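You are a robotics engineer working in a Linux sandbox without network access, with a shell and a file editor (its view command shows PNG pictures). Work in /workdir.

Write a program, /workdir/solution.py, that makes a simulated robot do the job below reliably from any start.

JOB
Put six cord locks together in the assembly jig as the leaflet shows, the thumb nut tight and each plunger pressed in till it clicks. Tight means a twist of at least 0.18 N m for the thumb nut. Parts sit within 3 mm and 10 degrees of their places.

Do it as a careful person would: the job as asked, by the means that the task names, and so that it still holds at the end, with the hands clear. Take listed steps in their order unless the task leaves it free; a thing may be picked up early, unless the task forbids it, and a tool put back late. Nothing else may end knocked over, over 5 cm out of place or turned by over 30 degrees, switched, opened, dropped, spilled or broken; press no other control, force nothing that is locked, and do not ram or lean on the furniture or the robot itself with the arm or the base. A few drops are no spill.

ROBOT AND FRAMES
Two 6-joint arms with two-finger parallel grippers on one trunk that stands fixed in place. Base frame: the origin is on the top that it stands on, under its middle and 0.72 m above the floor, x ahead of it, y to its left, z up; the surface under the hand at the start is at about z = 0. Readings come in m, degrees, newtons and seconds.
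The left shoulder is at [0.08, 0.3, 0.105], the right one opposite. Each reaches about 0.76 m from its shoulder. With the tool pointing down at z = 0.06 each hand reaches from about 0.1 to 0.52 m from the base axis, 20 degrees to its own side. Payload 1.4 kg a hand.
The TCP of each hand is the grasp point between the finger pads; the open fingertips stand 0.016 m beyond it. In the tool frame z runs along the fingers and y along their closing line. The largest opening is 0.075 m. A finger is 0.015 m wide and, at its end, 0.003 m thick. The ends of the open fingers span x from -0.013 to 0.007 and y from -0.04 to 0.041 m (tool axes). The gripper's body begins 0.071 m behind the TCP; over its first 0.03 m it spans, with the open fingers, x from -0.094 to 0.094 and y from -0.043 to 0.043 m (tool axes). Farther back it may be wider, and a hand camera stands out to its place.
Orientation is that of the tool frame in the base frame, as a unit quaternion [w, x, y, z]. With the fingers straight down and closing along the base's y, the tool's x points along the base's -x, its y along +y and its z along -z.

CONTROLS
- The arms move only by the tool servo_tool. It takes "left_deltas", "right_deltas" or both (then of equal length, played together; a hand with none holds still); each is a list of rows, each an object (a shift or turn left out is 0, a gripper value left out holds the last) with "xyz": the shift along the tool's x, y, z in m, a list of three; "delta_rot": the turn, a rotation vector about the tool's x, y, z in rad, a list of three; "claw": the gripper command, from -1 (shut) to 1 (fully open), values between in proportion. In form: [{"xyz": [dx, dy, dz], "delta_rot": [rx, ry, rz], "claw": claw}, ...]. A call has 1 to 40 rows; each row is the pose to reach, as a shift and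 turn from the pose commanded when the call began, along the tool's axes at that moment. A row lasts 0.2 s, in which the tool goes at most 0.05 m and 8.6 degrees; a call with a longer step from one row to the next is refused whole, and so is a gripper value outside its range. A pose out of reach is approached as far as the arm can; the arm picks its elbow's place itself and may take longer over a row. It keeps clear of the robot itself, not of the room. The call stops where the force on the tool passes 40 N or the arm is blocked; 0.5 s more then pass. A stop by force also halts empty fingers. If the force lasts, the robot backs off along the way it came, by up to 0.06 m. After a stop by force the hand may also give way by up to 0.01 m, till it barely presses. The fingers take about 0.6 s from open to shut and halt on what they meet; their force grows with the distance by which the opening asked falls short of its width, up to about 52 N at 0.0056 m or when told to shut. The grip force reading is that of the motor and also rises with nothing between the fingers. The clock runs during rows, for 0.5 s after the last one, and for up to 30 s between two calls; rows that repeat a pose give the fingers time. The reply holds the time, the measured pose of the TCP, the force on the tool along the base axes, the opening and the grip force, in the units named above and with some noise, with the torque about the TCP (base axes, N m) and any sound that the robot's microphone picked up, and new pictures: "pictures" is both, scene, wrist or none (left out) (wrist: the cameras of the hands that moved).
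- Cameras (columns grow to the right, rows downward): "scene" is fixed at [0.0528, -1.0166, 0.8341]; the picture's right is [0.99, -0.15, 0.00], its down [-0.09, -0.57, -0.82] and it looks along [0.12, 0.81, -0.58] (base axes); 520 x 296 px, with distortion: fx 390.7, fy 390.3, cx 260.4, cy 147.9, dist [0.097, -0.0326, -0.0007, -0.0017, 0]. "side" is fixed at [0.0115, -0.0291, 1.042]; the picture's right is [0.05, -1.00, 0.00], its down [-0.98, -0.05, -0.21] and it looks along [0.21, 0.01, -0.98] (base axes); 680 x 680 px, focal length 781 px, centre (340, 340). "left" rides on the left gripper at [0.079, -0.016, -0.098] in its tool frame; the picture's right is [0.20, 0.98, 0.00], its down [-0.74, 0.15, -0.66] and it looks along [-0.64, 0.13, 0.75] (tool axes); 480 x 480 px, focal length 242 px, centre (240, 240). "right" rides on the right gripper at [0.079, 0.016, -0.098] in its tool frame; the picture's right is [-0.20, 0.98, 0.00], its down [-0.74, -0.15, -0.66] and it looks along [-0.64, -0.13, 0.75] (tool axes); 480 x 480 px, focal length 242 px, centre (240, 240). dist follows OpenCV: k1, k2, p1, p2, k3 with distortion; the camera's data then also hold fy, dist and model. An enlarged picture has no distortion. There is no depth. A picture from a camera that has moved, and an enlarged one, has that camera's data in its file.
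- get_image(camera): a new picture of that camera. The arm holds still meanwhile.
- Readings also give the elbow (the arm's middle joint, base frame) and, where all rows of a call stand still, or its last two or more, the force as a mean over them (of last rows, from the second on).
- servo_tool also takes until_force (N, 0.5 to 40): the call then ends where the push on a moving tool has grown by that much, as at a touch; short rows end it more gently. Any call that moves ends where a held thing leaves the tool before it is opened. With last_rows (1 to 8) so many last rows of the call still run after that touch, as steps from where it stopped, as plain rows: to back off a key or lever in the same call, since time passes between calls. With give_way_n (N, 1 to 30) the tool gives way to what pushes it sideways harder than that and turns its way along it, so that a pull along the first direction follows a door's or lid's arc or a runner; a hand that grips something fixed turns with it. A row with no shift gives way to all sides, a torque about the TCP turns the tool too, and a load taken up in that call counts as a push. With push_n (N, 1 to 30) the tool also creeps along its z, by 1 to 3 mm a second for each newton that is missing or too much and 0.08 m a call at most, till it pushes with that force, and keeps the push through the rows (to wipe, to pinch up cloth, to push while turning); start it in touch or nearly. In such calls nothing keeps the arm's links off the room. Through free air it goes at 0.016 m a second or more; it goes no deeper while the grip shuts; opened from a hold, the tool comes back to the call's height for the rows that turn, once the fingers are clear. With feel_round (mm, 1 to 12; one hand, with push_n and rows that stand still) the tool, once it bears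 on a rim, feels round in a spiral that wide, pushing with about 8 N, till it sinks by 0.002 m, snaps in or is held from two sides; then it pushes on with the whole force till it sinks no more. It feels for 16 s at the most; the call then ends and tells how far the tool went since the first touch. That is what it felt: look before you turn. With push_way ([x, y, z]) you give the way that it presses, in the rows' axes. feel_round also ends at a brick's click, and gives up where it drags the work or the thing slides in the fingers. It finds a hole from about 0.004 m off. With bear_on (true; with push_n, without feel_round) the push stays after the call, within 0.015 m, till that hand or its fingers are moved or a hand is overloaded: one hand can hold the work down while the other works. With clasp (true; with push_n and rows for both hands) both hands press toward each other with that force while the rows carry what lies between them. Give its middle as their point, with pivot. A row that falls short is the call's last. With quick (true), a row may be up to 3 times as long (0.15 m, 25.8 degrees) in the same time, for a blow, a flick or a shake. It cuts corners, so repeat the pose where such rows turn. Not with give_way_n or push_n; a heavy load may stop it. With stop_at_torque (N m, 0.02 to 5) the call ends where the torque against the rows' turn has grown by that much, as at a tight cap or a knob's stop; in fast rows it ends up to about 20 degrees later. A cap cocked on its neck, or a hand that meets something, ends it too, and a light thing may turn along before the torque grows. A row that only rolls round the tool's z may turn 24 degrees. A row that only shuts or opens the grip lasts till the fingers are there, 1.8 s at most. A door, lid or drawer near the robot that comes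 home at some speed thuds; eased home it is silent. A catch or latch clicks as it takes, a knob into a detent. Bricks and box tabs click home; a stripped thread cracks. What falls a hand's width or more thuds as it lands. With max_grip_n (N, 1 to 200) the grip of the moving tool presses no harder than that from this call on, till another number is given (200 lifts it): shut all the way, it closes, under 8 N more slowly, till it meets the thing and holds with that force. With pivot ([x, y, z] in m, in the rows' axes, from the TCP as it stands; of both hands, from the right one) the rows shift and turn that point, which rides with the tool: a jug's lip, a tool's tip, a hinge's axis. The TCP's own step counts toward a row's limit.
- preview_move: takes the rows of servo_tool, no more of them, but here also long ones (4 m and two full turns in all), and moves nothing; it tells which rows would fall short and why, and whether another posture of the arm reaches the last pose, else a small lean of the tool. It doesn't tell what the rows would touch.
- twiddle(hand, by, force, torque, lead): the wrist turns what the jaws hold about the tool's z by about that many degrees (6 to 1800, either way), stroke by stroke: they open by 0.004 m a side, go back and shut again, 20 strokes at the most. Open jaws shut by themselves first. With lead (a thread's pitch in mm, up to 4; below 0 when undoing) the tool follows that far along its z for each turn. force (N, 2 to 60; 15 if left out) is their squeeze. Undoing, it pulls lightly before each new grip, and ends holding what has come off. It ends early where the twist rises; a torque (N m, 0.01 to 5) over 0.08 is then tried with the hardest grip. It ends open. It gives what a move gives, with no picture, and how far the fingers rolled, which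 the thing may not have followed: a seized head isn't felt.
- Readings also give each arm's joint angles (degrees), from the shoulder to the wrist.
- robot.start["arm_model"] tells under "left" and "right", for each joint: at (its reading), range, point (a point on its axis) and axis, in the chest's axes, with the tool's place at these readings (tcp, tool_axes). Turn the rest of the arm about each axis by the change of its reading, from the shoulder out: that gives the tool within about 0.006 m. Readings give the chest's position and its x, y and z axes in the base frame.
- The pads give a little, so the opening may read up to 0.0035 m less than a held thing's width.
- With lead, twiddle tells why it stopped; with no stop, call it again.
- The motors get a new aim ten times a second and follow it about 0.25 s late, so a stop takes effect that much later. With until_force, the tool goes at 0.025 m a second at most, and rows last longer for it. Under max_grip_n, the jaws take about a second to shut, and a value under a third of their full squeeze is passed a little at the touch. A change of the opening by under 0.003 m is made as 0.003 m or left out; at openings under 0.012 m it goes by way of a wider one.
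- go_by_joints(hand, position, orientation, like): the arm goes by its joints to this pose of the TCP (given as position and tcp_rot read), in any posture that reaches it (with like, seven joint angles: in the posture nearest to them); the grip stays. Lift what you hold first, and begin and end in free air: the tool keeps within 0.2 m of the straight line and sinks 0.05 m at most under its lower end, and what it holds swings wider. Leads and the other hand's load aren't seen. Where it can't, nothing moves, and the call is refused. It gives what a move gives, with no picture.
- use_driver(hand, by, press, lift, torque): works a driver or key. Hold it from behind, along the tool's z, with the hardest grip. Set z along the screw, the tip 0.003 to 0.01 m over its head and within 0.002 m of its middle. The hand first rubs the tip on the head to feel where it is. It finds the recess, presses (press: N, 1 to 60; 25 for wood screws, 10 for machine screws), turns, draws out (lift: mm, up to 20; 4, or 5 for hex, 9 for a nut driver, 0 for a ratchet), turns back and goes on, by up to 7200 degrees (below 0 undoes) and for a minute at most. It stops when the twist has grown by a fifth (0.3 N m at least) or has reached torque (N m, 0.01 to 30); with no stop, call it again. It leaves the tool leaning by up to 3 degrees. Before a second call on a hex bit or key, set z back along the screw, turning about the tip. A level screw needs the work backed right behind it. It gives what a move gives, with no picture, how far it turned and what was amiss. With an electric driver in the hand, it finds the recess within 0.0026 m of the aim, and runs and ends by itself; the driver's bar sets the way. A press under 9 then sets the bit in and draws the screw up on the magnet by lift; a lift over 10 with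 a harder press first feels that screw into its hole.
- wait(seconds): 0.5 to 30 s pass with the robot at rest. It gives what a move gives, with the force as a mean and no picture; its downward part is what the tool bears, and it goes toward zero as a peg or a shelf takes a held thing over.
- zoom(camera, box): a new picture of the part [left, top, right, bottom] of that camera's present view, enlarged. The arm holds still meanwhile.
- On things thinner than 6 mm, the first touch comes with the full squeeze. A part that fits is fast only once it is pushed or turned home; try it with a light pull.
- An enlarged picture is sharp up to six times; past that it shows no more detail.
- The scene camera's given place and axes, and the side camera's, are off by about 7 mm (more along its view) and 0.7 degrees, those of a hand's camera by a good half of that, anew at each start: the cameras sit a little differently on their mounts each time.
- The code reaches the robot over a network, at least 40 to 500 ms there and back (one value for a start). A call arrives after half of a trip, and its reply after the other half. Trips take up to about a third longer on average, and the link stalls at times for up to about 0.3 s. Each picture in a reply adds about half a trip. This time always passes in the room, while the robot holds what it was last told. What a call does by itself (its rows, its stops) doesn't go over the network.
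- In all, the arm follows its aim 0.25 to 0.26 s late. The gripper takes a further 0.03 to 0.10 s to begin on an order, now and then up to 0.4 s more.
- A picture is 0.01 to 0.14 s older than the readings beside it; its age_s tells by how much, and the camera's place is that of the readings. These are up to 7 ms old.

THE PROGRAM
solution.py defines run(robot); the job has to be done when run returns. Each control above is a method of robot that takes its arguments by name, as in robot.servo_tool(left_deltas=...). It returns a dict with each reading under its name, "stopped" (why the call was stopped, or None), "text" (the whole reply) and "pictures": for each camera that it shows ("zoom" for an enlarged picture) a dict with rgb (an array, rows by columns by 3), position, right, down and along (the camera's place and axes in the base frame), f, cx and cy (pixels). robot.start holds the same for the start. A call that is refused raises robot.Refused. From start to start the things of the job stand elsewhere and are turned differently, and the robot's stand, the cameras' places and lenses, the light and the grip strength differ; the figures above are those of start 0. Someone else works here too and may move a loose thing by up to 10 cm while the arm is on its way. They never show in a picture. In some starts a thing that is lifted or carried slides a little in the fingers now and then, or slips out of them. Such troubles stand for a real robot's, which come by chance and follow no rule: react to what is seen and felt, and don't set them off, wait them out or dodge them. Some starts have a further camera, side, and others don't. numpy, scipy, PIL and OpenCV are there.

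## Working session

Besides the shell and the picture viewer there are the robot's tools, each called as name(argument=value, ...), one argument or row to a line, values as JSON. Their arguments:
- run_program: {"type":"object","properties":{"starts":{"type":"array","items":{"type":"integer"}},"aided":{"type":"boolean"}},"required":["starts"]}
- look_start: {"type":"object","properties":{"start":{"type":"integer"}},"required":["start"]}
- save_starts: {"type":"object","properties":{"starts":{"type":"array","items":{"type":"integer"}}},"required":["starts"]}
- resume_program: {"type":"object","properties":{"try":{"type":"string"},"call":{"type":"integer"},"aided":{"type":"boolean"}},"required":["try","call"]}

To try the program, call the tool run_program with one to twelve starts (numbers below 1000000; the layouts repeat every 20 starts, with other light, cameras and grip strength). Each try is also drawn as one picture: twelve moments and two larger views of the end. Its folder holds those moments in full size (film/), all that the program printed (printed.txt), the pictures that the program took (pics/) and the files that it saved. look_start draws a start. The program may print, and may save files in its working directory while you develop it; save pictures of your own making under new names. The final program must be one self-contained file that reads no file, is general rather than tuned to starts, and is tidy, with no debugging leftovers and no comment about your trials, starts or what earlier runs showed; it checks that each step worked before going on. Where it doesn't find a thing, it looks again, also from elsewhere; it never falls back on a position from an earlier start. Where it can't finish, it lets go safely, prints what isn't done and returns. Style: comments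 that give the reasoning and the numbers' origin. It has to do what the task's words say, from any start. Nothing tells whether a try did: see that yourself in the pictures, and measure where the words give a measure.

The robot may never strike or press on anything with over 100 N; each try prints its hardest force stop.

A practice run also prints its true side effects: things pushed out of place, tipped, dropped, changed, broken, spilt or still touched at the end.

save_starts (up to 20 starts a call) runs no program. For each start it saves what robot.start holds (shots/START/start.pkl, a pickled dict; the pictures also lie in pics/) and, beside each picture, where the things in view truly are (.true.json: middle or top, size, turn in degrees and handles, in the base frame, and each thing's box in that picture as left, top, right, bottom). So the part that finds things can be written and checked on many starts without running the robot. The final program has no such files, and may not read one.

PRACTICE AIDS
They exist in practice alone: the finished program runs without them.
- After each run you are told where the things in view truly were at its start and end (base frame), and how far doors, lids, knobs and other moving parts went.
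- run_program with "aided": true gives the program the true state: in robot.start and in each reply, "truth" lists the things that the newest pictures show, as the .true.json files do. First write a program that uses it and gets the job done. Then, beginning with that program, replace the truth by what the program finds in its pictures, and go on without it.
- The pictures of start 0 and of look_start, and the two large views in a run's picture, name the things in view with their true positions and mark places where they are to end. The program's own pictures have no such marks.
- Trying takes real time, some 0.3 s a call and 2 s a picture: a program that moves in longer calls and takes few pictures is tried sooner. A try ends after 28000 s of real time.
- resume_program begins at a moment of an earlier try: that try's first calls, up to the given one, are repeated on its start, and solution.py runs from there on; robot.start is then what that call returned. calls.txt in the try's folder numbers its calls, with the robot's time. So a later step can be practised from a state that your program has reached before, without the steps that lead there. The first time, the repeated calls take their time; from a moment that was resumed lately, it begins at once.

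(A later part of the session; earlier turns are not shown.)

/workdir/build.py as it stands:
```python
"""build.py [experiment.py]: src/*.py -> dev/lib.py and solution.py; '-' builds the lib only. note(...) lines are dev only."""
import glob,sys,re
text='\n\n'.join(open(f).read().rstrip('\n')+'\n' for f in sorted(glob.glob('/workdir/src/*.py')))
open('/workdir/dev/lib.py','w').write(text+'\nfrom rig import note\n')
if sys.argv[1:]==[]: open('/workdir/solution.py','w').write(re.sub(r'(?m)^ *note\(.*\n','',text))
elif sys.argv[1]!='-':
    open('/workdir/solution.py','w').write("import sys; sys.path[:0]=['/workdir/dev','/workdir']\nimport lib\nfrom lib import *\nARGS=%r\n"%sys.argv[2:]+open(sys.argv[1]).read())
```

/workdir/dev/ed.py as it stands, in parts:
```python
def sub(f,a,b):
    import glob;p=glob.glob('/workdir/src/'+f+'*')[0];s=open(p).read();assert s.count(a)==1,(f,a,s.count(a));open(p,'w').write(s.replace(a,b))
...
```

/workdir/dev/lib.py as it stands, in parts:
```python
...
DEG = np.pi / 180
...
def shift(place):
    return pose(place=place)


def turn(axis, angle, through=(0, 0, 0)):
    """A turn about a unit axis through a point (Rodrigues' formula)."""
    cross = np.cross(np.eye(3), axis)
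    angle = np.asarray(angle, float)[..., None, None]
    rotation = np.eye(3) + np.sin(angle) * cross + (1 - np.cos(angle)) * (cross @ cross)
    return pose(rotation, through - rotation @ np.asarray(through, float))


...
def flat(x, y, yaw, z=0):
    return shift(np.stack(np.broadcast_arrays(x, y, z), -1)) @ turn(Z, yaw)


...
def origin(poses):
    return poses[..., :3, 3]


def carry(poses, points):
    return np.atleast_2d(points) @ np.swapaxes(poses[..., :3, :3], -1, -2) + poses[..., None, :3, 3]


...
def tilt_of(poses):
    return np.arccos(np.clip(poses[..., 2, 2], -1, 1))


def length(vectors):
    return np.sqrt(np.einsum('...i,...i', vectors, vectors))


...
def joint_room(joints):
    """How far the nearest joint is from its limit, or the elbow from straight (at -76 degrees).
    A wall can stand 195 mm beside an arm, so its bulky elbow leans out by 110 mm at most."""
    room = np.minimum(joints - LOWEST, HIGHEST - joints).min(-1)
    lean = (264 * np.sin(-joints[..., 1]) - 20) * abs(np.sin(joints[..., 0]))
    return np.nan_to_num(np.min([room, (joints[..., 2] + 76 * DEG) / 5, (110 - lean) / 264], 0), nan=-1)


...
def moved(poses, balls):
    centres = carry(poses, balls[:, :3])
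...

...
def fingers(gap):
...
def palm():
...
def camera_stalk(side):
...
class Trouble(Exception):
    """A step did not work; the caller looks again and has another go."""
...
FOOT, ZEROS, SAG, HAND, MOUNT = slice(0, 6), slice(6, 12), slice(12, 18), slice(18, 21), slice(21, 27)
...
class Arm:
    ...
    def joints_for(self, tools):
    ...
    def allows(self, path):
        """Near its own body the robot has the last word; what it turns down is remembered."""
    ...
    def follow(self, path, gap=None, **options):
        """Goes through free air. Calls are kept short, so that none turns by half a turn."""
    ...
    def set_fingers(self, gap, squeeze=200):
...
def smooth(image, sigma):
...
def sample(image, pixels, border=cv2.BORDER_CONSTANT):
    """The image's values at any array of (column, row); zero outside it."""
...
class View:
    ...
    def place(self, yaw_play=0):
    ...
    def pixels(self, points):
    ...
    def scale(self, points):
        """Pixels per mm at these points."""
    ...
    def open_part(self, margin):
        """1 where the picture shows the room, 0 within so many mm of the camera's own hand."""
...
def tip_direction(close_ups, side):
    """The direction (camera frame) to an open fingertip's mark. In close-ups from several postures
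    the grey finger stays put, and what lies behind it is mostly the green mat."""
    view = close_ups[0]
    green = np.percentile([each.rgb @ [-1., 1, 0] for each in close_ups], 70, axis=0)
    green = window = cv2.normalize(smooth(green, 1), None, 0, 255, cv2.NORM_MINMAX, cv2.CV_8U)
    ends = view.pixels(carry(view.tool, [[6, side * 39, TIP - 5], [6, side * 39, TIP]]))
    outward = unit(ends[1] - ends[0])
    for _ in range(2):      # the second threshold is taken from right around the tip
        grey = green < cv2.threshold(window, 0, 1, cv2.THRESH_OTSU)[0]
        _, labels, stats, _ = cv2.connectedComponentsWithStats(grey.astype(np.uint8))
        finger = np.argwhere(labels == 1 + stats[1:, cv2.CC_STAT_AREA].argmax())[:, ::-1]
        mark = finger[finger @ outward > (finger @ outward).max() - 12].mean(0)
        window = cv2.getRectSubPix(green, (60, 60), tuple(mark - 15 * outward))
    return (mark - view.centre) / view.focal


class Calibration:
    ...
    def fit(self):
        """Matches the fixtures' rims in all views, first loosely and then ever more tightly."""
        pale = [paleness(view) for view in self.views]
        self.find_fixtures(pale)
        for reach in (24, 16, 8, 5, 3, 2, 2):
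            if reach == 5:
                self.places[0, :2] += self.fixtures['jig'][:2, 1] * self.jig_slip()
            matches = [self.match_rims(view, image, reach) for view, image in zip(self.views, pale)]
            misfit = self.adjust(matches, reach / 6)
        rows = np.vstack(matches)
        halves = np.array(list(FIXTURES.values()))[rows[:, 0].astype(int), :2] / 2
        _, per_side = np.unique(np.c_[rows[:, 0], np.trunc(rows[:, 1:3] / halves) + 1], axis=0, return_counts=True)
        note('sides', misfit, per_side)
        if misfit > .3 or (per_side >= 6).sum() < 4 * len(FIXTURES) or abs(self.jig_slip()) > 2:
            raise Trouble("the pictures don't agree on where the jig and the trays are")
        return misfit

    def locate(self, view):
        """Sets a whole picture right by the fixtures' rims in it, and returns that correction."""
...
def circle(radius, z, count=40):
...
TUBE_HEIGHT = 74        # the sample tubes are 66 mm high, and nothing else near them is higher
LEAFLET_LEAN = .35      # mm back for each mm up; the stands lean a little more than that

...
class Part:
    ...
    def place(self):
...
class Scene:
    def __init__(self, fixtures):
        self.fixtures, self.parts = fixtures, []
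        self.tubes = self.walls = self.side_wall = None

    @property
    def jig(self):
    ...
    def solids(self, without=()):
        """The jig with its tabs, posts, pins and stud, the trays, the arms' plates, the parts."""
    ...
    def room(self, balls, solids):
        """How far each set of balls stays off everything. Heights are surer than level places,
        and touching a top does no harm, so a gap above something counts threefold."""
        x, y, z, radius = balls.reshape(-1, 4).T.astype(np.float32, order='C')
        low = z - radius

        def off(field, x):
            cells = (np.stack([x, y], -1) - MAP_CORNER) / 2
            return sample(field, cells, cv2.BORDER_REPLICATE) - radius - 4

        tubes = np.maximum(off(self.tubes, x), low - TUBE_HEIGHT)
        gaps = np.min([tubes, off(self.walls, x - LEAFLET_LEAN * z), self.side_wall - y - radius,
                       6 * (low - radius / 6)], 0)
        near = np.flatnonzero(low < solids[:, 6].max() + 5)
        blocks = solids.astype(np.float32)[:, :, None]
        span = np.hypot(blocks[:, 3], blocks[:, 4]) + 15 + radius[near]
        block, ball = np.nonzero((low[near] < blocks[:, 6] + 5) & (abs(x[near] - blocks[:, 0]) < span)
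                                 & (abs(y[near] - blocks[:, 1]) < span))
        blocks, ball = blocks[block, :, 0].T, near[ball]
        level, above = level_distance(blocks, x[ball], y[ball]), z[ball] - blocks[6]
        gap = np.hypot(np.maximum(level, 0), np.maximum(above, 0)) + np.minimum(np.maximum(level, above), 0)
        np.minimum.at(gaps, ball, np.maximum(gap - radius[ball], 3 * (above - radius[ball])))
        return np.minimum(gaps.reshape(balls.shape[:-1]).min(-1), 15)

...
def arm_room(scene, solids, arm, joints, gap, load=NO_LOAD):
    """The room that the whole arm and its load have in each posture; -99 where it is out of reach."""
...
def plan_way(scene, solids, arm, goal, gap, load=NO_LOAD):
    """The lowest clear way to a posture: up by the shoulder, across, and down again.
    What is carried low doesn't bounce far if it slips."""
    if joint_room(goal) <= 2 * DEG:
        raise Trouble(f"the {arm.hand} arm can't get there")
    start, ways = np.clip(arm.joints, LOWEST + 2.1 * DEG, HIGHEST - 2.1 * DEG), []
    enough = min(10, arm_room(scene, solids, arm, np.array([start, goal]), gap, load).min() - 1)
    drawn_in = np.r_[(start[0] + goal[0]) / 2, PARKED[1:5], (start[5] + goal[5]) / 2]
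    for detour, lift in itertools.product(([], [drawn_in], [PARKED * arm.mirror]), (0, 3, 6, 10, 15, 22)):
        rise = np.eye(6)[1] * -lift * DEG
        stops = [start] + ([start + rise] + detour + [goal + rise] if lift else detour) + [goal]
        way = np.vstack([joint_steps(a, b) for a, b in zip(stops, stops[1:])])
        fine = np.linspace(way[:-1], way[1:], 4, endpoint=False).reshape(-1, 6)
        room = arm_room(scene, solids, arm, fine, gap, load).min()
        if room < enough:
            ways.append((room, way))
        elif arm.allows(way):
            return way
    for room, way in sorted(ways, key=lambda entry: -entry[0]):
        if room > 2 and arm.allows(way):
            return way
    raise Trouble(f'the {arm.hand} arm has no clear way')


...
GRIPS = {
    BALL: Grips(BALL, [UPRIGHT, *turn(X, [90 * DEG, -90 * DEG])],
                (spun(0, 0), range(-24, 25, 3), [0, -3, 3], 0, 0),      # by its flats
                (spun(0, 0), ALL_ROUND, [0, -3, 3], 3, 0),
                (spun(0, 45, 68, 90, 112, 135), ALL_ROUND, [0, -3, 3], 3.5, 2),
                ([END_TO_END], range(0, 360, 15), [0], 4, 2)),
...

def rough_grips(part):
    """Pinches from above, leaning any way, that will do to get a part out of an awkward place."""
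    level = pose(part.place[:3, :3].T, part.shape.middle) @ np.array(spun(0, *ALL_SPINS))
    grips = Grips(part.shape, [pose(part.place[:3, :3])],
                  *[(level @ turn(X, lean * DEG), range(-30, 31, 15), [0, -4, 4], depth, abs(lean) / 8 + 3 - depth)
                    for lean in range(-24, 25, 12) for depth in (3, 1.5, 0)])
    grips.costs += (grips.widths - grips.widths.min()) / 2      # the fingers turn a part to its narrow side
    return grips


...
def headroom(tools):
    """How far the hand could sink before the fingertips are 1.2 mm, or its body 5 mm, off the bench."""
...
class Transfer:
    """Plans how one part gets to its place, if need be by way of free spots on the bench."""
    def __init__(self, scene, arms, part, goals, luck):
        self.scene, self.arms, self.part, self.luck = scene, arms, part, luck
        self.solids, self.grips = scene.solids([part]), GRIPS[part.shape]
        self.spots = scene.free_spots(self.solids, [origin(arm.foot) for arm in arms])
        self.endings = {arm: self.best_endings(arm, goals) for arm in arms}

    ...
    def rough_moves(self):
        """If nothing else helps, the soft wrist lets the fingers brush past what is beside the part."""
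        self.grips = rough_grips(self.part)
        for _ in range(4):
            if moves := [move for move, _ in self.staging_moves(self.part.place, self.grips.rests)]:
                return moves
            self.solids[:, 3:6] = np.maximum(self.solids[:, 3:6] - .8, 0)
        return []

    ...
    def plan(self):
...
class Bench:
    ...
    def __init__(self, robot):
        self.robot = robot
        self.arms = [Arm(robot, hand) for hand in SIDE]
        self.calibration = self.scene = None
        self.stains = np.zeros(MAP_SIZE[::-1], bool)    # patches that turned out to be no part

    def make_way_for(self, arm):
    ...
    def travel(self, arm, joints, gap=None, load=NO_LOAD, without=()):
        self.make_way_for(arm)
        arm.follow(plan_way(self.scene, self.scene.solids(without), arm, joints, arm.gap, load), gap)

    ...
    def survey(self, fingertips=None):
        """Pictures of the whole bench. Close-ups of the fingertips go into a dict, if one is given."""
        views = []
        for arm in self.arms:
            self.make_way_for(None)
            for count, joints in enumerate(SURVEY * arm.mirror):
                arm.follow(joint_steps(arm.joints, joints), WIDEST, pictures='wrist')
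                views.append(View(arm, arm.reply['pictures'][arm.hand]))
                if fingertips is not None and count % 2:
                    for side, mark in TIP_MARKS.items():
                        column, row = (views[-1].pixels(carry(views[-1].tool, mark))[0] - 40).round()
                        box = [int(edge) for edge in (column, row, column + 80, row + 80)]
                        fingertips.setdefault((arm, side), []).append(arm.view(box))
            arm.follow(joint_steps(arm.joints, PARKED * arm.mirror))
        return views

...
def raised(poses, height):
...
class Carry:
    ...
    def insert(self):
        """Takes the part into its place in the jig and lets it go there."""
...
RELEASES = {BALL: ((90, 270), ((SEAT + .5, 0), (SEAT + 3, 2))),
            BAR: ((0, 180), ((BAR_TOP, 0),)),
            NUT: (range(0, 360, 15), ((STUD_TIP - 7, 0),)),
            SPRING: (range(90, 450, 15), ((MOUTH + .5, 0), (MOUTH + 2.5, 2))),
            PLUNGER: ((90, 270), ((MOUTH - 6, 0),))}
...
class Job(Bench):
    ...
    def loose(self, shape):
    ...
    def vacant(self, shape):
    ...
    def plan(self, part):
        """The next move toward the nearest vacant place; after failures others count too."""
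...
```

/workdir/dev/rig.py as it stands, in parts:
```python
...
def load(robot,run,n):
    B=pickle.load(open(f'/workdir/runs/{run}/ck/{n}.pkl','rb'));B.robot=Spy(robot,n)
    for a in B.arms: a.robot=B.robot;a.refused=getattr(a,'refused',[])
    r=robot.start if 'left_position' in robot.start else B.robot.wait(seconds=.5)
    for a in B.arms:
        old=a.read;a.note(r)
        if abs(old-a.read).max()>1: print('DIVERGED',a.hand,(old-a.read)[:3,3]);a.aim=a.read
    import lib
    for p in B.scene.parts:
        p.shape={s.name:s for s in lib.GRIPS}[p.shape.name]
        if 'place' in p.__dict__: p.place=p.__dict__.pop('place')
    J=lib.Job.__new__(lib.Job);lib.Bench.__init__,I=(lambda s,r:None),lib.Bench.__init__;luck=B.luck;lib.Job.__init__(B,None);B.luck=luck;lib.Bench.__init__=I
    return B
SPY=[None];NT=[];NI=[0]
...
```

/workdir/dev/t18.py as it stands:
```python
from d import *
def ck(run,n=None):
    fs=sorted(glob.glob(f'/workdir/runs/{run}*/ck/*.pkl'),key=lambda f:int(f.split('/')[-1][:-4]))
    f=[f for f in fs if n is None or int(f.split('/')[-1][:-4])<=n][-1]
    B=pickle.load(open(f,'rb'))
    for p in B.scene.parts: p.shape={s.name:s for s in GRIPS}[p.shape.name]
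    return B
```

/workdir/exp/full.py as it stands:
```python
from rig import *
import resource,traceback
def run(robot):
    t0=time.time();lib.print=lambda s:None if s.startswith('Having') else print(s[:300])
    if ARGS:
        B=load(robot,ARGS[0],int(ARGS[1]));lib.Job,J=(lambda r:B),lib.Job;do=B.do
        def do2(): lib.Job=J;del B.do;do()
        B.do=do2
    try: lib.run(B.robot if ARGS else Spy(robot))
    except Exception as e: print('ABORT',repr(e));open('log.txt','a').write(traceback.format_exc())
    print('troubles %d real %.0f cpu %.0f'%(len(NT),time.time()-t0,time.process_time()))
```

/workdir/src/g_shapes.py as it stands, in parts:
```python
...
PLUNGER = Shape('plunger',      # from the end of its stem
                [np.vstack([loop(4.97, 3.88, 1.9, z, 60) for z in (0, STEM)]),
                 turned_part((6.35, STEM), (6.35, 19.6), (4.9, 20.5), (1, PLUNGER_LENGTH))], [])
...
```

View /workdir/v/a.png

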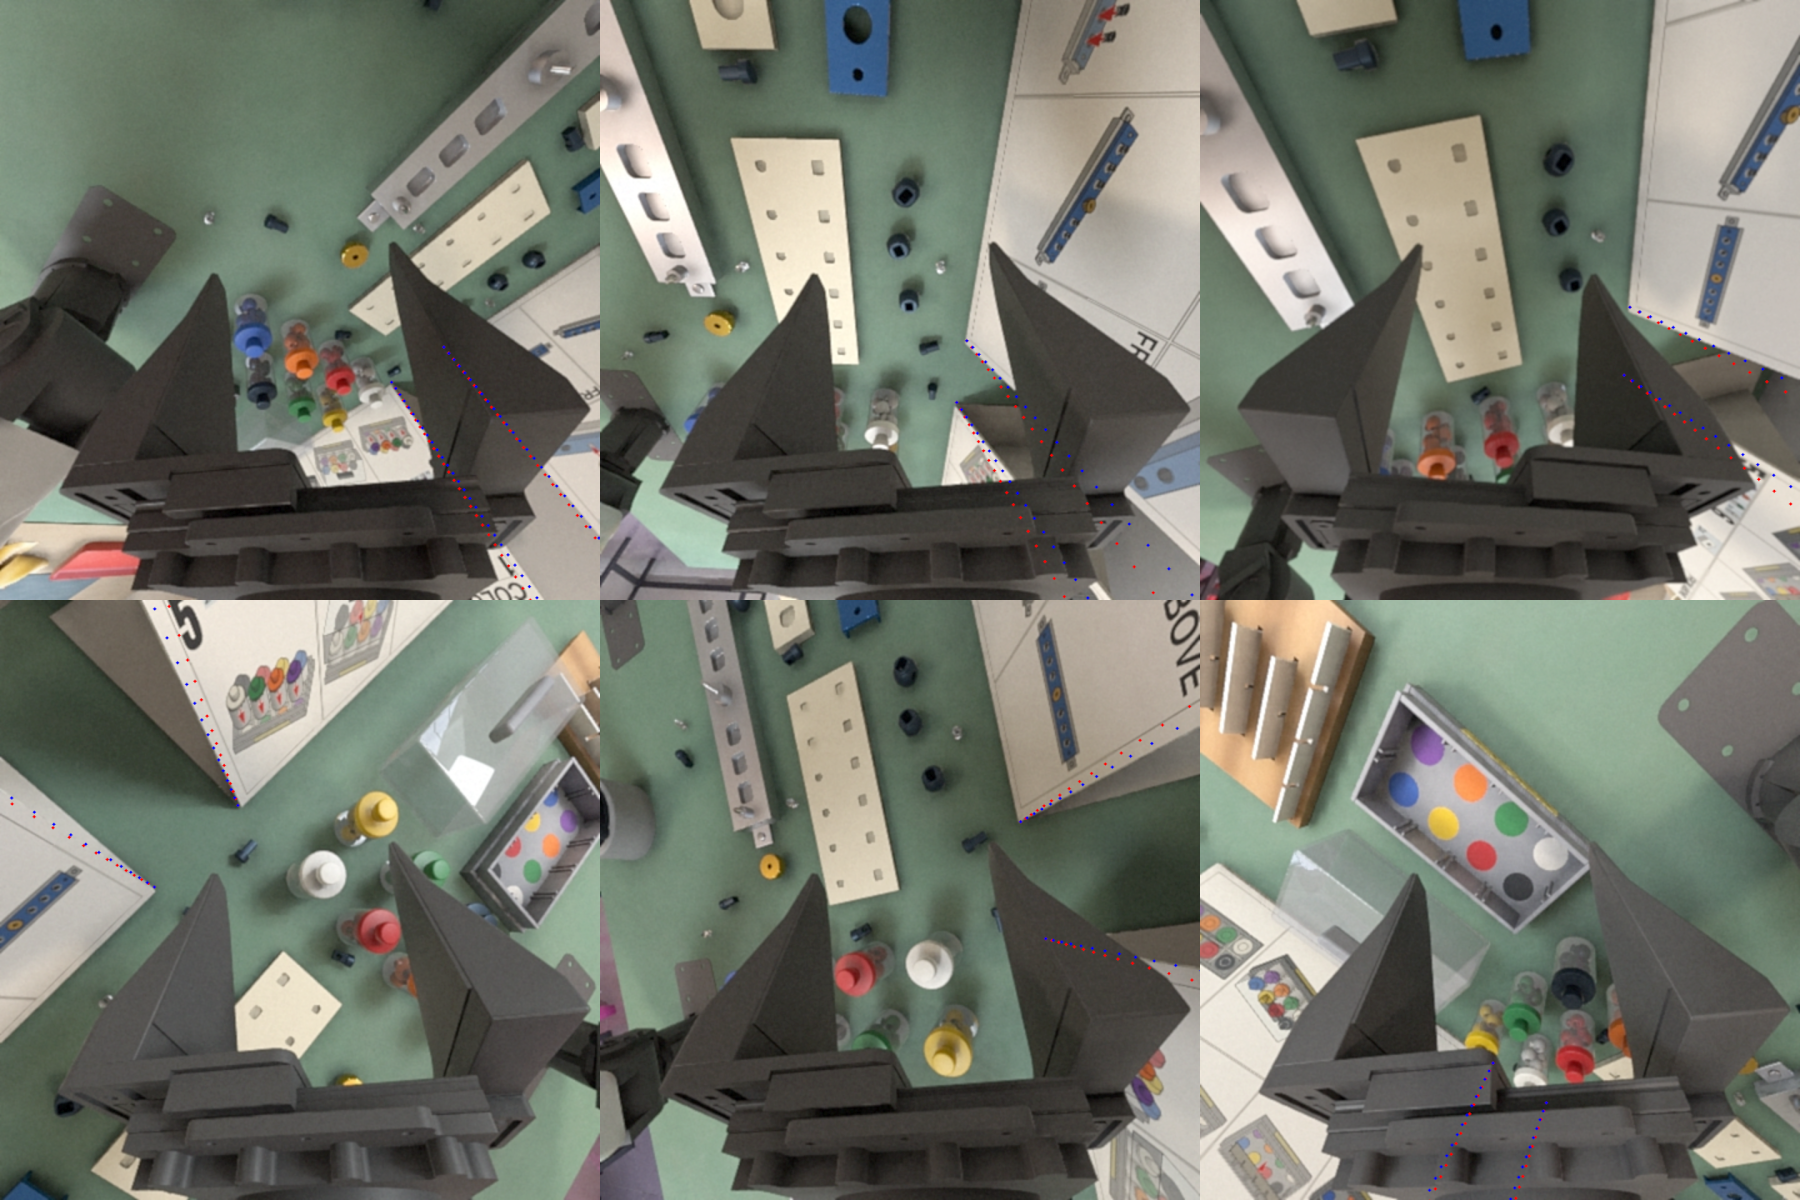

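```bash
cd /workdir/dev && cat > t46.py <<'E'
from t18 import *
out=[]
for run in ['042_start221','042_start220','042_start228','042_start236','036_start215','035_start207']:
  B=ck(run);S=B.scene
  _,views,tips=pickle.load(open(glob.glob(f'/workdir/runs/{run}/s.pkl')[0],'rb'))
  W=S.walls<0;x0=np.argmax(W.sum(0)>40);col=W[:,x0+6];e=np.flatnonzero(np.diff(col.astype(int)))
  C=[]
  for k in e:
      kk=k+4 if col[k+1] else k-4
      C.append((MAP_CORNER[0]+2*np.argmax(W[min(kk,559)])-1,MAP_CORNER[1]+2*k+1))
  print(run,C)
  ims=[]
  for v in views:
    v.arm=[a for a in B.arms if a.hand==v.arm.hand][0];v.place()
    im=cv2.resize(v.rgb,None,fx=2,fy=2);n=0
    for x,y in C:
      for lean,c in ((.577,(255,0,0)),(.70,(0,0,255))):
        z=np.arange(0,300,10.);W=np.c_[x+lean*z,y+0*z,z];W=W[v.scale(W)<20]
        for p in v.pixels(W)*2+.5:
            cv2.circle(im,tuple((np.clip(p,-99,1999)*16).astype(int)),32,c,-1,16,4)
    ims.append(im[:620])
  out+=[ims[14+9],ims[14+12],ims[14+3]]
cv2.imwrite('/workdir/v/a.png',cv2.resize(np.vstack([np.hstack(out[k:k+3]) for k in range(0,12,3)]),None,fx=.62,fy=.62,interpolation=3)[...,::-1])
E
python3 t46.py
```

```text
042_start221 [(np.int64(461), np.int64(-233)), (np.int64(461), np.int64(-137)), (np.int64(461), np.int64(287))]
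042_start220 [(np.int64(477), np.int64(-331)), (np.int64(471), np.int64(-231)), (np.int64(471), np.int64(187)), (np.int64(61), np.int64(493))]
042_start228 [(np.int64(525), np.int64(-301)), (np.int64(61), np.int64(525))]
042_start236 [(np.int64(527), np.int64(-289)), (np.int64(527), np.int64(-191)), (np.int64(529), np.int64(227)), (np.int64(179), np.int64(535))]
036_start215 [(np.int64(483), np.int64(-281)), (np.int64(485), np.int64(-167)), (np.int64(477), np.int64(253))]
035_start207 [(np.int64(515), np.int64(-297)), (np.int64(519), np.int64(-199)), (np.int64(523), np.int64(75)), (np.int64(433), np.int64(527))]
```

View /workdir/v/a.png

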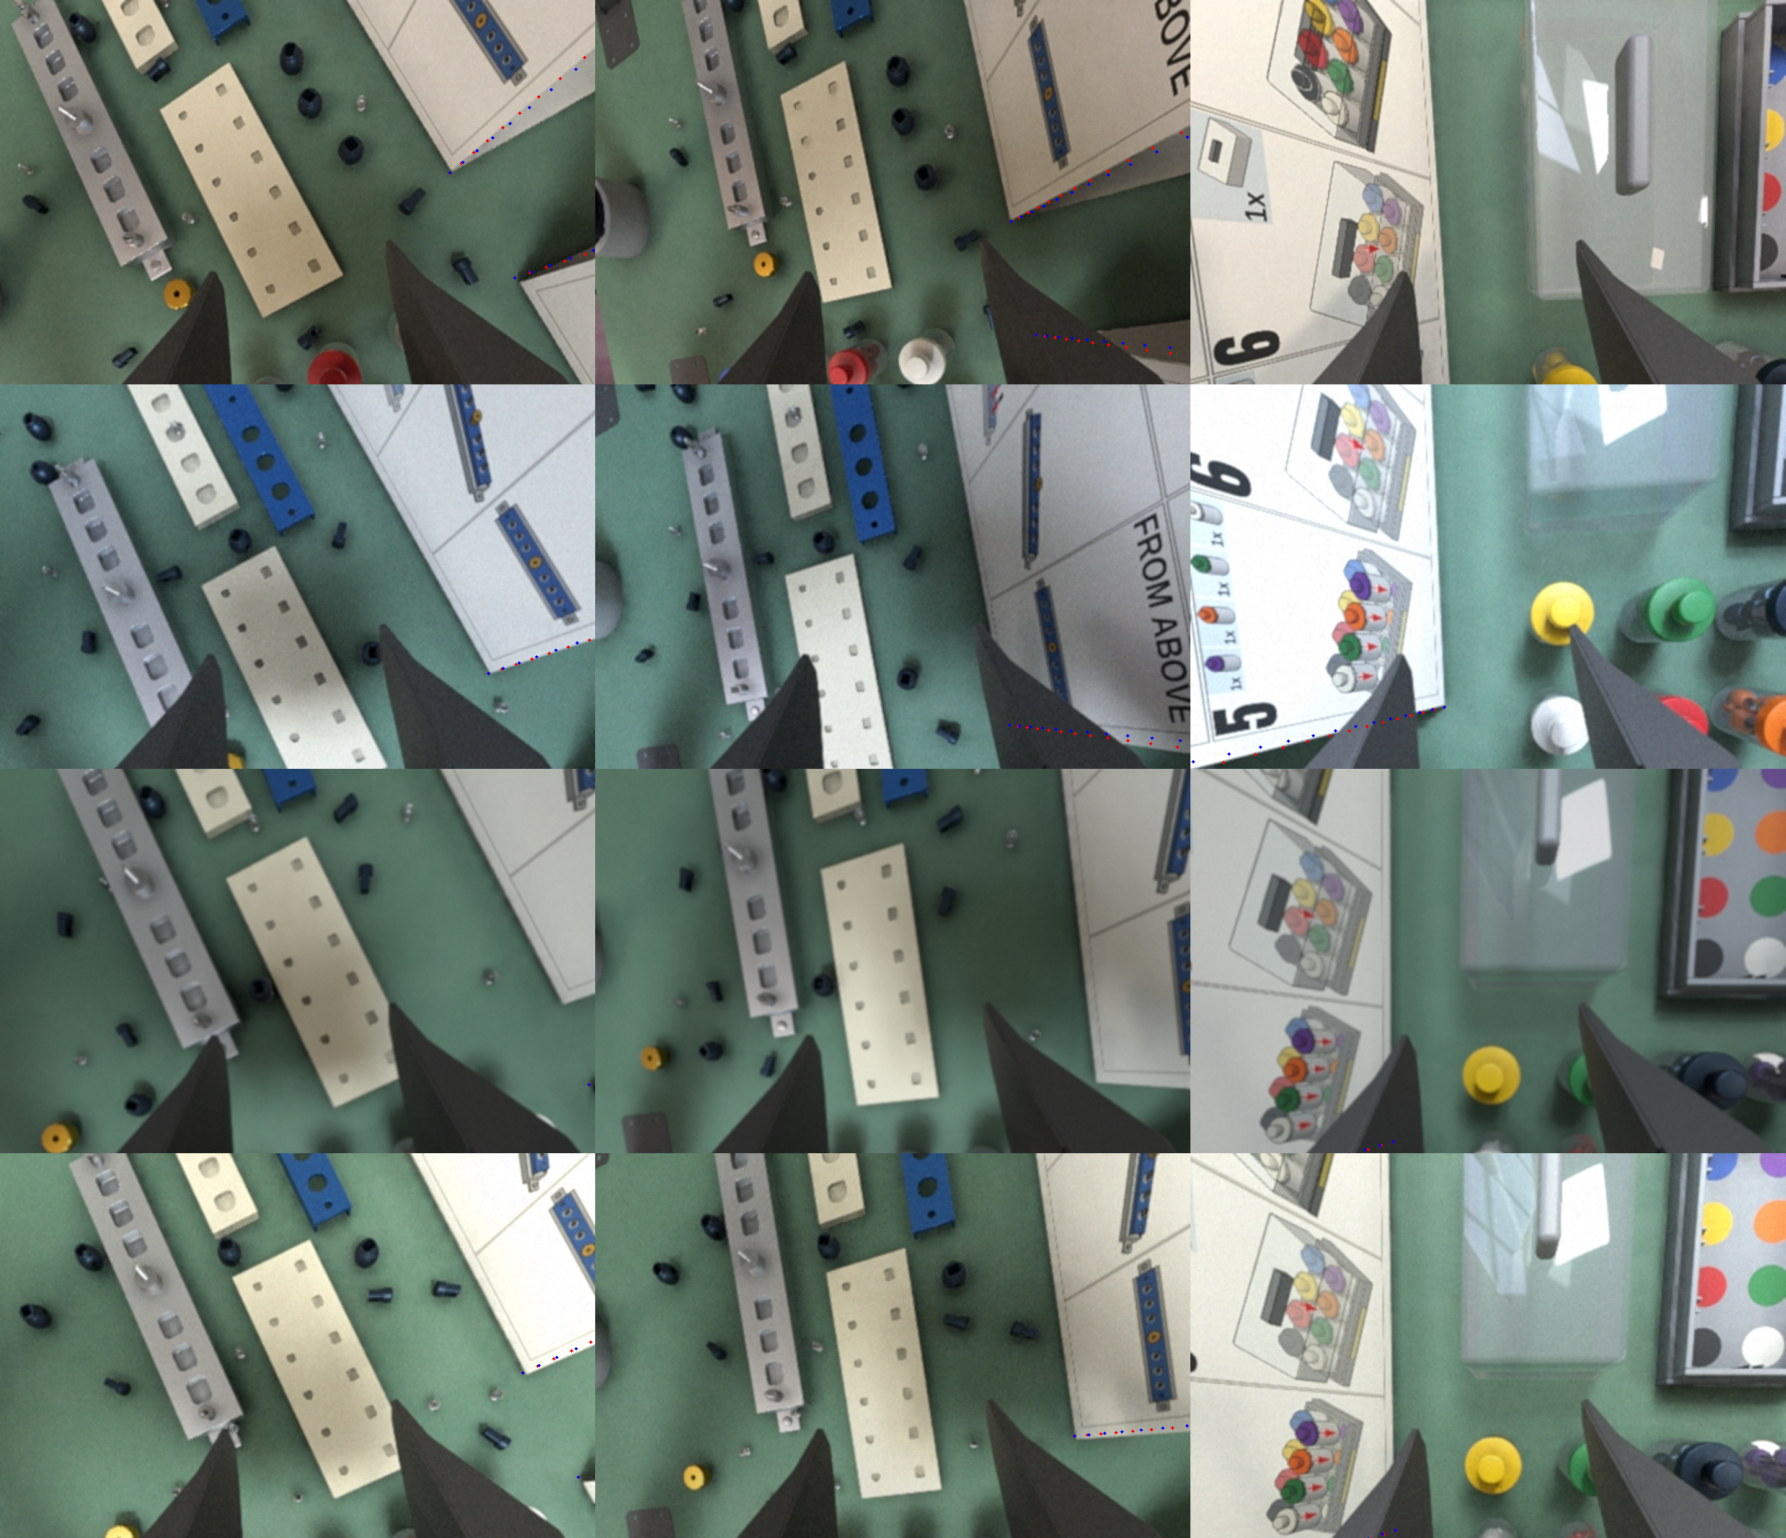

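```bash
cd /workdir/dev && cat > t47.py <<'E'
from t18 import *
from scipy.optimize import minimize
for run in ['042_start221','042_start220','042_start228','042_start236','036_start215','035_start207','035_start204','036_start219']:
  B=ck(run);S=B.scene
  _,views,tips=pickle.load(open(glob.glob(f'/workdir/runs/{run}/s.pkl')[0],'rb'))
  for v in views:
    v.arm=[a for a in B.arms if a.hand==v.arm.hand][0];v.place()
  G=[(lambda g:smooth(g,1)-smooth(g,5))(np.log(v.rgb[...,1]+5.)) for v in views];O=[v.open_part(8) for v in views]
  res=[]
  for y0,y1 in ((-100,150),(-520,-380)):
    ys=np.arange(y0,y1,2);xs=MAP_CORNER[0]+2*np.argmax((S.walls<0)[(ys-MAP_CORNER[1])//2][:,150:],1)+300-1
    fit=np.polyfit(ys,xs,1);y,z=np.meshgrid(ys,np.arange(10,110,2.))
    sc=[]
    leans=np.arange(.3,.9,.02)
    for lean in leans:
        P=np.dstack([np.polyval(fit,y)+lean*z,y,z])
        T=np.array([sample(g*o,v.pixels(P))*(length(P-origin(v.camera))<400) for v,g,o in zip(views,G,O)])
        sc.append((T.sum(0)**2).sum()/(T**2).sum()-1)
    res+=[fit[1],leans[np.argmax(sc)],max(sc),np.median(sc)]
  print(run,np.array(res))
E
python3 t47.py
```

```text
042_start221 [459.66   0.54   1.58   0.48 459.     0.5    0.26   0.13]
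042_start220 [471.04   0.54   2.22   0.46 471.21   0.46   0.3    0.13]
042_start228 [541.48   0.56   1.05   0.52 533.08   0.44   0.59   0.21]
042_start236 [527.87   0.52   1.45   0.39 532.79   0.44   0.2    0.02]
036_start215 [481.78   0.5    1.89   0.44 476.17   0.5    0.47   0.2 ]
035_start207 [522.62   0.52   1.38   0.53 521.68   0.5    0.73   0.21]Traceback (most recent call last):
  File "/workdir/dev/t47.py", line 4, in <module>
    B=ck(run);S=B.scene
  File "/workdir/dev/t18.py", line 4, in ck
    f=[f for f in fs if n is None or int(f.split('/')[-1][:-4])<=n][-1]
      ~~~~~~~~~~~~~~~~~~~~~~~~~~~~~~~~~~~~~~~~~~~~~~~~~~~~~~~~~~~~~^^^^
IndexError: list index out of range
```

```bash
cd /workdir/dev && cat > t45.py <<'E'
from t18 import *
B=ck('042_start221');S=B.scene;p=B.loose(PLUNGER)[0]
sol=S.solids([p]);arm=B.arms[1];lib.LEAFLET_LEAN=.46
R=np.random.default_rng(0);N=60000
yaw,lean,pitch,off,al,dep=[R.uniform(a,b,N) for a,b in ((0,360),(-36,36),(-50,50),(-4,4),(-7,7),(0,3))]
T=shift(p.middle+np.outer(al,p.place[:3,2]))@turn(Z,yaw*DEG)@turn(X,lean*DEG)@turn(Y,pitch*DEG)@TOOL_DOWN@shift(np.outer(dep-TIP,Z)+np.outer(off,X))
w=np.ptp(T[:,:3,1]@carry(p.place,PLUNGER.points).T,axis=1).round()
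j=arm.joints_for(T);ok=(joint_room(j)>3*DEG)&(headroom(T)>-.5)
r=np.full(N,-99.)
for u in np.unique(w[ok]):
    s=np.flatnonzero(ok&(w==u))
    for x in np.array_split(s,len(s)//1000+1): r[x]=arm_room(S,sol,arm,j[x],u+5)
print([(t,(r>t).sum()) for t in (2,0,-2,-4,-6,-8)])
for k in np.argsort(-r)[:25]: print(np.array([r[k],w[k],yaw[k],lean[k],pitch[k],off[k],al[k],dep[k]]),np.array([S.room(moved(T[k],b),sol) for b in (fingers(w[k]+5),palm()[:16],palm()[16:],camera_stalk(-1))]))
E
python3 t45.py; cat ../src/g_shapes.py
```

```text
[(2, np.int64(0)), (0, np.int64(0)), (-2, np.int64(0)), (-4, np.int64(1)), (-6, np.int64(1)), (-8, np.int64(5))]
[ -2.96  13.   352.93   2.47 -47.37  -3.68  -5.01   0.8 ] [ 8.26 -2.96 15.    4.5 ]
[ -6.16  13.   348.45   2.91 -43.4   -2.54  -1.85   1.13] [ 4.62 -6.16 15.   15.  ]
[ -6.72  14.   357.51   1.12 -47.86  -2.91   5.46   0.45] [ 8.02 -6.72 15.    9.62]
[ -6.92  13.   347.94   4.01 -42.96  -1.74  -2.24   0.27] [ 3.19 -6.97 15.   15.  ]
[ -6.98  14.   357.49   1.15 -46.98  -1.04   1.82   1.5 ] [ 7.42 -6.98 15.    6.47]
[ -8.38  14.   359.99   2.04 -22.95  -0.89  -3.05   0.22] [ 8.44 -8.38 12.51 15.  ]
[-8.62 15.    0.58  2.41 -1.22 -0.3  -2.79  1.85] [-3.93 -8.62  6.31 15.  ]
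[ -8.75  15.     0.45   0.65 -41.8   -1.65   6.08   2.1 ] [ 7.88 -8.75 15.   15.  ]
[ -8.81  16.     4.59   1.66 -37.24  -0.73  -1.57   0.49] [ 7.62 -8.81 15.   12.22]
[ -8.86  18.   329.74   9.42 -46.02  -2.69   4.1    0.78] [-4.31 -8.86 15.   15.  ]
[ -8.88  15.     0.83   1.59 -17.12  -1.42   0.27   2.96] [ 7.51 -8.88  9.   15.  ]
[ -8.93  13.   356.96   0.69 -40.03  -2.1    4.52   0.14] [ 7.27 -8.93 15.   15.  ]
[ -8.94  14.     0.46   2.67 -26.26  -2.88  -5.98   0.97] [ 8.81 -8.94 13.93 15.  ]
[ -9.    16.     3.95   1.87 -32.97  -2.75  -1.62   0.75] [ 7.38 -9.   15.   12.81]
[ -9.    15.     0.67   2.7  -21.4   -0.41  -3.25   0.83] [ 8.71 -9.   10.38 15.  ]
[ -9.    14.   359.28   1.7  -42.71  -0.61   3.2    1.36] [ 8.47 -9.   15.   15.  ]
[ -9.    15.     1.25   2.39 -20.97  -1.68   1.62   0.62] [ 8.75 -9.    9.06 15.  ]
[ -9.12  15.     3.48   2.6  -19.39   3.49   0.24   0.24] [ 8.06 -9.12  9.16 13.59]
[ -9.31  14.   358.38   1.59  -6.     2.03  -1.17   0.05] [ 5.29 -9.31  8.19 15.  ]
[ -9.44  15.     2.59   1.29 -30.16  -0.93   1.06   0.05] [ 7.56 -9.44 15.   15.  ]
[ -9.49  13.   349.21   5.85 -45.38  -3.79  -0.83   2.6 ] [ 0.   -9.45 15.   14.33]
[ -9.7   19.   324.28  14.44 -42.64  -3.9    4.33   1.11] [-6.81 -9.73 15.   15.  ]
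[ -9.74  13.   346.01   1.62 -44.49  -1.12  -0.24   1.86] [ 0.99 -9.74 15.   15.  ]
[ -9.76  17.     7.81   2.63 -39.45  -1.23  -1.76   1.21] [ 5.47 -9.77 15.    3.66]
[-10.    15.     1.93   1.51  -6.58  -0.32   5.57   2.12] [  4.49 -10.     9.    15.  ]
# ---------------------------------------------------------------------------------------------
# The parts' shapes, measured in enlarged pictures, and how they are laid over a picture
# ---------------------------------------------------------------------------------------------

def loop(half_x, half_y, corner, z, count=40):
    """A rectangle with round corners, anticlockwise and evenly spaced."""
    angles = (np.arange(80) + .5) * 4.5 * DEG
    rays = np.c_[np.cos(angles), np.sin(angles)]
    ring = np.sign(rays) * [half_x - corner, half_y - corner] + corner * rays
    way = np.cumsum(length(ring - np.roll(ring, 1, 0)))
    stops = np.arange(count) * way[-1] / count
    return np.c_[tuple(np.interp(stops, way, c, period=way[-1]) for c in ring.T) + ([z] * count,)]


def circle(radius, z, count=40):
    return loop(radius, radius, radius, z, count)


def turned_part(*profile):
    return np.vstack([circle(radius, z, 48) for radius, z in profile])


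def cross_holes(radius, half_y, z):
    """The two mouths of a cord hole along y."""
    return [carry(shift([0, 0, z]) @ turn(X, way * 90 * DEG), circle(radius, half_y, 24))
            for way in (1, -1)]


class Shape:
    def __init__(self, name, hulls, mouths):
        self.name = name
        self.hulls = hulls          # convex pieces, as points
        self.mouths = mouths        # rims of dark holes, anticlockwise from outside
        self.points = np.vstack(hulls)
        self.middle = (self.points.min(0) + self.points.max(0)) / 2

    def outlines(self, view, place):
        """Each piece's silhouette: the corners on the part and in the picture."""
        result = []
        for points in self.hulls:
            pixels = view.pixels(carry(place, points)).astype(np.float32)
            corners = cv2.convexHull(pixels, returnPoints=False)[:, 0]
            result.append((points[corners], pixels[corners]))
        return result

    def open_mouths(self, view, place, least=.3):
        eye = carry(inverse(place), origin(view.camera))[0]
        return [rim for rim in self.mouths
                if unit(np.cross(rim[0] - rim.mean(0), rim[1] - rim[0])) @ unit(eye - rim[0]) > least]

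    def edges(self, view, place):
        """Points on the part that show as edges, their normals, and which are on its outline."""
        outlines, points, normals = self.outlines(view, place), [], []
        for corners, pixels in outlines:
            way = np.cumsum(length(pixels - np.roll(pixels, 1, 0)))
            stops = np.arange(0, way[-1], max(way[-1] / 100, 3))
            local = np.c_[tuple(np.interp(stops, way, c, period=way[-1]) for c in corners.T)]
            seen = view.pixels(carry(place, local))
            along = unit(np.roll(seen, -1, 0) - np.roll(seen, 1, 0))
            bare = [all(other is pixels or cv2.pointPolygonTest(other, tuple(p), True) < -2
                        for _, other in outlines) for p in seen]
            points.append(local[bare])
            normals.append(np.c_[along[:, 1], -along[:, 0]][bare])
        outer = sum(map(len, points))
        for rim in self.open_mouths(view, place):
            world = carry(place, rim)
            points.append(rim)
            normals.append(view.normals(world, np.roll(world, -1, 0) - np.roll(world, 1, 0)))
        return np.vstack(points), np.vstack(normals), np.arange(sum(map(len, points))) < outer


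class Plate(Shape):
    def edges(self, view, place):
        """Only the rims of its top that hide their own wall are clean edges."""
        rims = [self.points[self.points[:, 2] == 0]] + [mouth[::-1] for mouth in self.mouths]
        tangents = np.vstack([np.roll(rim, -1, 0) - np.roll(rim, 1, 0) for rim in rims])
        points = np.vstack(rims)
        world = carry(place, points)
        normals = view.normals(world, tangents @ place[:3, :3].T)
        clean = ((view.pixels(world - 3 * place[:3, 2]) - view.pixels(world)) * normals).sum(1) < .1
        return points[clean], normals[clean], np.ones(clean.sum(), bool)


def ball_shape():
    """From the ball's middle: a 22 mm sphere with a flat foot, two flats and the socket's collar."""
    sphere = turned_part(*[(11 * np.cos(a), 11 * np.sin(a)) for a in np.linspace(-1.14, .87, 19)])
    sphere[:, 1] = np.clip(sphere[:, 1], -9, 9)
    return Shape('ball', [sphere, turned_part((7.2, 8.3), (7.2, 9.9), (6.7, COLLAR))],
                 [loop(*SOCKET, 2, COLLAR)] + cross_holes(3.1, 9, 1))


COLLAR = 10.4       # the socket's mouth above the ball's middle
SOCKET = 5.25, 4.15     # half its length and width
STEM, HEAD, PLUNGER_LENGTH = 13.5, 16.7, 21.2   # along a plunger: to its head, the head's middle, its top
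POCKETS = np.array([-105, -73, -41, 41, 73, 105])   # along the jig and the bar, from the stud
TRAY_POCKETS = np.arange(-90, 91, 36)
FOOT_DROP = 10      # the ball's foot below its middle
SEAT = 19           # a seated ball's middle above the bench
BAR_HEIGHT = 11
POST_TOP, BAR_TOP, PIN_TIP, STUD_TIP = 27, 30, 35.2, 43.6   # above the bench
PINS = np.array([-128, 128])

BALL = ball_shape()
GLOBE = Shape('ball, roughly', [turned_part(*[(10.4 * np.cos(a), 10.4 * np.sin(a)) for a in np.linspace(-1.5, 1.5, 19)])], [])
PLUNGER = Shape('plunger',      # from the end of its stem
                [np.vstack([loop(4.97, 3.88, 1.9, z, 60) for z in (0, STEM)]),
                 turned_part((6.35, STEM), (6.35, 19.6), (4.9, 20.5), (1, PLUNGER_LENGTH))], [])
SPRING = Shape('spring', [turned_part((3.5, -5), (3.5, 5))], [])
NUT = Shape('thumb nut',        # from the face of its hub
            [turned_part((8, 0), (8, 6)), turned_part((13, 6), (13, 15.3), (12.3, 16))],
            [circle(3.3, 16)])
BAR = Plate('keeper bar',       # from the middle of its top
            [np.vstack([loop(18, 138, .1, z, 312) for z in (0, -BAR_HEIGHT)])],
            [circle(8.5, 0, 24) + y * Y for y in POCKETS] + [circle(3.3, 0, 12) + y * Y for y in (0, *PINS)])
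# The leaflet's order, and where along the jig the parts of each kind go.
PLACES = {BALL: POCKETS, BAR: [0], NUT: [0], SPRING: POCKETS, PLUNGER: POCKETS}
```

```bash
cd /workdir && cp -r src src_bak_042 && cat dev/ed.py && python3 - <<'E'
import sys; sys.path.insert(0,'dev')
from ed import sub,cut
sub('f_','''    the grey finger stays put, and what lies behind it is mostly the green mat."""
    view = close_ups[0]
    green = np.percentile([each.rgb @ [-1., 1, 0] for each in close_ups], 70, axis=0)
    green = window = cv2.normalize(smooth(green, 1), None, 0, 255, cv2.NORM_MINMAX, cv2.CV_8U)
''','''    the grey finger stays put, while all around it shows the green mat in at least one."""
    view = close_ups[0]
    greens = np.array([smooth(each.rgb @ [-1., 1, 0], 1) for each in close_ups])
    mat = np.percentile(np.percentile(greens, 70, axis=0), 60)
    green = window = cv2.normalize(np.minimum(greens.max(0), mat), None, 0, 255, cv2.NORM_MINMAX, cv2.CV_8U)
''')
sub('f_','''            raise Trouble("the pictures don't agree on where the jig and the trays are")
        return misfit
''','''            raise Trouble("the pictures don't agree on where the jig and the trays are")
        if any(length(arm.errors[HAND]) > 5 for arm in self.arms):
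            raise Trouble("the fingertips aren't seen where they can be")
''')
sub('k_','''        views = []
        for arm in self.arms:
            self.make_way_for(None)''','''        views = []
        self.surveys += 1       # each takes its close-ups from other postures than the last
        for arm in self.arms:
            self.make_way_for(None)''')
sub('k_','count % 2:','count % 2 == self.surveys % 2:')
sub('k_','''        self.calibration = self.scene = None
''','''        self.calibration = self.scene = None
        self.surveys = 0
''')
sub('k_','''        self.make_way_for(arm)
        arm.follow(plan_way''','''        """The fingers make the way at the narrower of their present gap and the new one."""
        self.make_way_for(arm)
        if gap and gap < arm.gap - 3:
            arm.set_fingers(gap)
        arm.follow(plan_way''')
sub('i_','LEAFLET_LEAN = .35      # mm back for each mm up; the stands lean a little more than that','LEAFLET_LEAN = .44      # mm back for each mm up; the stands lean a little more than that')
sub('i_','''        self.tubes = self.walls = self.side_wall = None
''','''        self.tubes = self.walls = self.side_wall = None
        self.daring = 0     # how much of the margin to the stands is given up for the present move
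''')
sub('i_','''        gaps = np.min([tubes, off(self.walls, x - LEAFLET_LEAN * z), self.side_wall - y - radius,
                       6 * (low - radius / 6)], 0)''','''        stands = off(self.walls, x - LEAFLET_LEAN * z) + np.minimum(self.daring, .6 * radius)
        gaps = np.min([tubes, stands, self.side_wall - y - radius, 6 * (low - radius / 6)], 0)''')
sub('j_','''    enough = min(10, arm_room(scene, solids, arm, np.array([start, goal]), gap, load).min() - 1)
''','''    at_ends = arm_room(scene, solids, arm, np.array([start, goal]), gap, load).min()
''')
sub('j_','''        room = arm_room(scene, solids, arm, fine, gap, load).min()
        if room < enough:
            ways.append((room, way))
        elif arm.allows(way):
            return way
    for room, way in sorted(ways, key=lambda entry: -entry[0]):
        if room > 2 and arm.allows(way):
            return way
''','''        rooms = arm_room(scene, solids, arm, fine, gap, load)
        if rooms.min() < np.clip(at_ends - 1, 4, 10):
            ways.append((rooms, way))
        elif arm.allows(way):
            return way
    for rooms, way in sorted(ways, key=lambda entry: np.exp(-entry[0] / 2).sum()):     # the least tight
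        if rooms.min() > min(at_ends - 3, 2) and arm.allows(way):
            return way
''')
sub('j_','def rough_grips(part):','def rough_grips(part, luck):')
sub('j_','for lean in range(-24, 25, 12) for depth','for lean in np.arange(-24, 25, 8) + luck.uniform(-4, 4) for depth')
sub('j_','''        """If nothing else helps, the soft wrist lets the fingers brush past what is beside the part."""
        self.grips = rough_grips(self.part)
        for _ in range(4):
            if moves''','''        """If nothing else helps, the margins shrink: the soft wrist lets the fingers brush past what
        is beside the part, and the palm is 20 mm narrower than its balls, so it fits between the stands."""
        for self.scene.daring in (0, 6, 12, 12):
            self.grips = rough_grips(self.part, self.luck)
            if moves''')
sub('j_','''        self.solids, self.grips = scene.solids([part]), GRIPS[part.shape]
''','''        self.solids, self.grips, scene.daring = scene.solids([part]), GRIPS[part.shape], 0
''')
E
python3 build.py - ; cd dev; sed -i 's/^    return B$/    B.scene.daring=0;B.surveys=1\n    return B/' t18.py rig.py; cat > t48.py <<'E'
from t18 import *
import resource
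B=ck('042_start221');S=B.scene;p=B.loose(PLUNGER)[0];J=S.jig
for a in B.arms: a.allows=lambda w:True
P=p.place
goals=[(J@flat(0,B.vacant(PLUNGER)[0],yaw*DEG,z),c) for yaw in RELEASES[p.shape][0] for z,c in RELEASES[p.shape][1]]
for d in ((0,0),(0,0),(0,0),(0,12),(0,-20),(-25,0),(15,0)):
    p.place=shift([*d,0])@P;t=time.time()
    try:
        m=Transfer(S,B.arms,p,goals,B.luck).plan();T=p.place@m.grip;a=m.arm;sol=S.solids([p])
        print(d,'%.1f %s w%d last %d tilt %.0f %.1fs'%(m.cost,a.hand,m.width,m.last,180-tilt_of(T)/DEG,time.time()-t),S.daring,T[:3,1],origin(m.release),arm_room(S,sol,a,a.joints_for(np.array([T,raised(T,22)])),m.width+8))
        w=plan_way(S,sol,a,a.joints_for(raised(T,22)),m.width+8);print(arm_room(S,sol,a,w,m.width+8).round())
    except Trouble as e: print(d,e,time.time()-t)
print(resource.getrusage(0).ru_maxrss)
E
python3 t48.py
```

```text
def sub(f,a,b):
    import glob;p=glob.glob('/workdir/src/'+f+'*')[0];s=open(p).read();assert s.count(a)==1,(f,a,s.count(a));open(p,'w').write(s.replace(a,b))
def cut(f,a,b,new):
    import glob;p=glob.glob('/workdir/src/'+f+'*')[0];s=open(p).read();i=s.index(a);j=s.index(b,i) if b else len(s);open(p,'w').write(s[:i]+new+s[j:])
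(0, 0) 19.2 right w14 last 0 tilt 15 0.7s 12 [-0.    1.    0.04] [ 379.74 -138.26    4.5 ] [3.31 3.31]
[15. 15. 15. 15. 15. 15. 15. 15. 15. 15. 15. 15. 15. 15. 15. 15. 15. 15. 15. 15. 15. 15. 15. 15. 15.  9.  1.  3.  3.  3.  3.]
(0, 0) 19.6 right w14 last 0 tilt 15 0.6s 12 [-0.    1.    0.04] [ 379.74 -138.26    4.54] [3. 3.]
[15. 15. 15. 15. 15. 15. 15. 15. 15. 15. 15. 15. 15. 15. 15. 15. 15. 15. 15. 15. 15. 15. 15. 15. 15.  9.  1.  2.  3.  3.  3.]
(0, 0) no hand can get at the plunger 0.7383542060852051
(0, 12) 30.7 right w14 last 0 tilt 31 0.8s 12 [-0.    0.99  0.12] [ 386.37 -130.25    4.11] [1.44 1.65]
[15. 15. 15. 15. 15. 15. 15. 15. 15. 15. 15. 15. 15. 15. 15. 15. 15. 15. 15. 15. 15. 15. 15. 15. 15. 15. 15. 13.  4.  3.  2.  2.]
(0, -20) no hand can get at the plunger 0.7695705890655518
(-25, 0) 29.8 right w21 last 0 tilt 31 0.5s 6 [0.7  0.7  0.15] [383.37 -58.02   4.11] [ 4.17 12.79]
[15. 15. 15. 15. 15. 15. 15. 15. 15. 15. 15. 15. 15. 15. 15. 15. 15. 15. 15. 15. 15. 15. 15. 12. 14. 15. 15. 15. 15. 15. 13. 13. 13. 13.]
(15, 0) 22.7 right w14 last 0 tilt 15 0.6s 12 [-0.    1.    0.05] [ 379.74 -138.26    4.68] [1.81 1.81]
[15. 15. 15. 15. 15. 15. 15. 15. 15. 15. 15. 15. 15. 15. 15. 15. 15. 15. 15. 15. 15. 15. 15. 15. 15.  2.  4.  0. -1. -1.  0.  1.  2.  2.  2.]
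132988
```

```bash
cd /workdir && ls runs/042_start221/ck | sort -n | tail -3; python3 build.py exp/full.py 042_start221 1257
```

```text
1216.pkl
1241.pkl
1257.pkl
```

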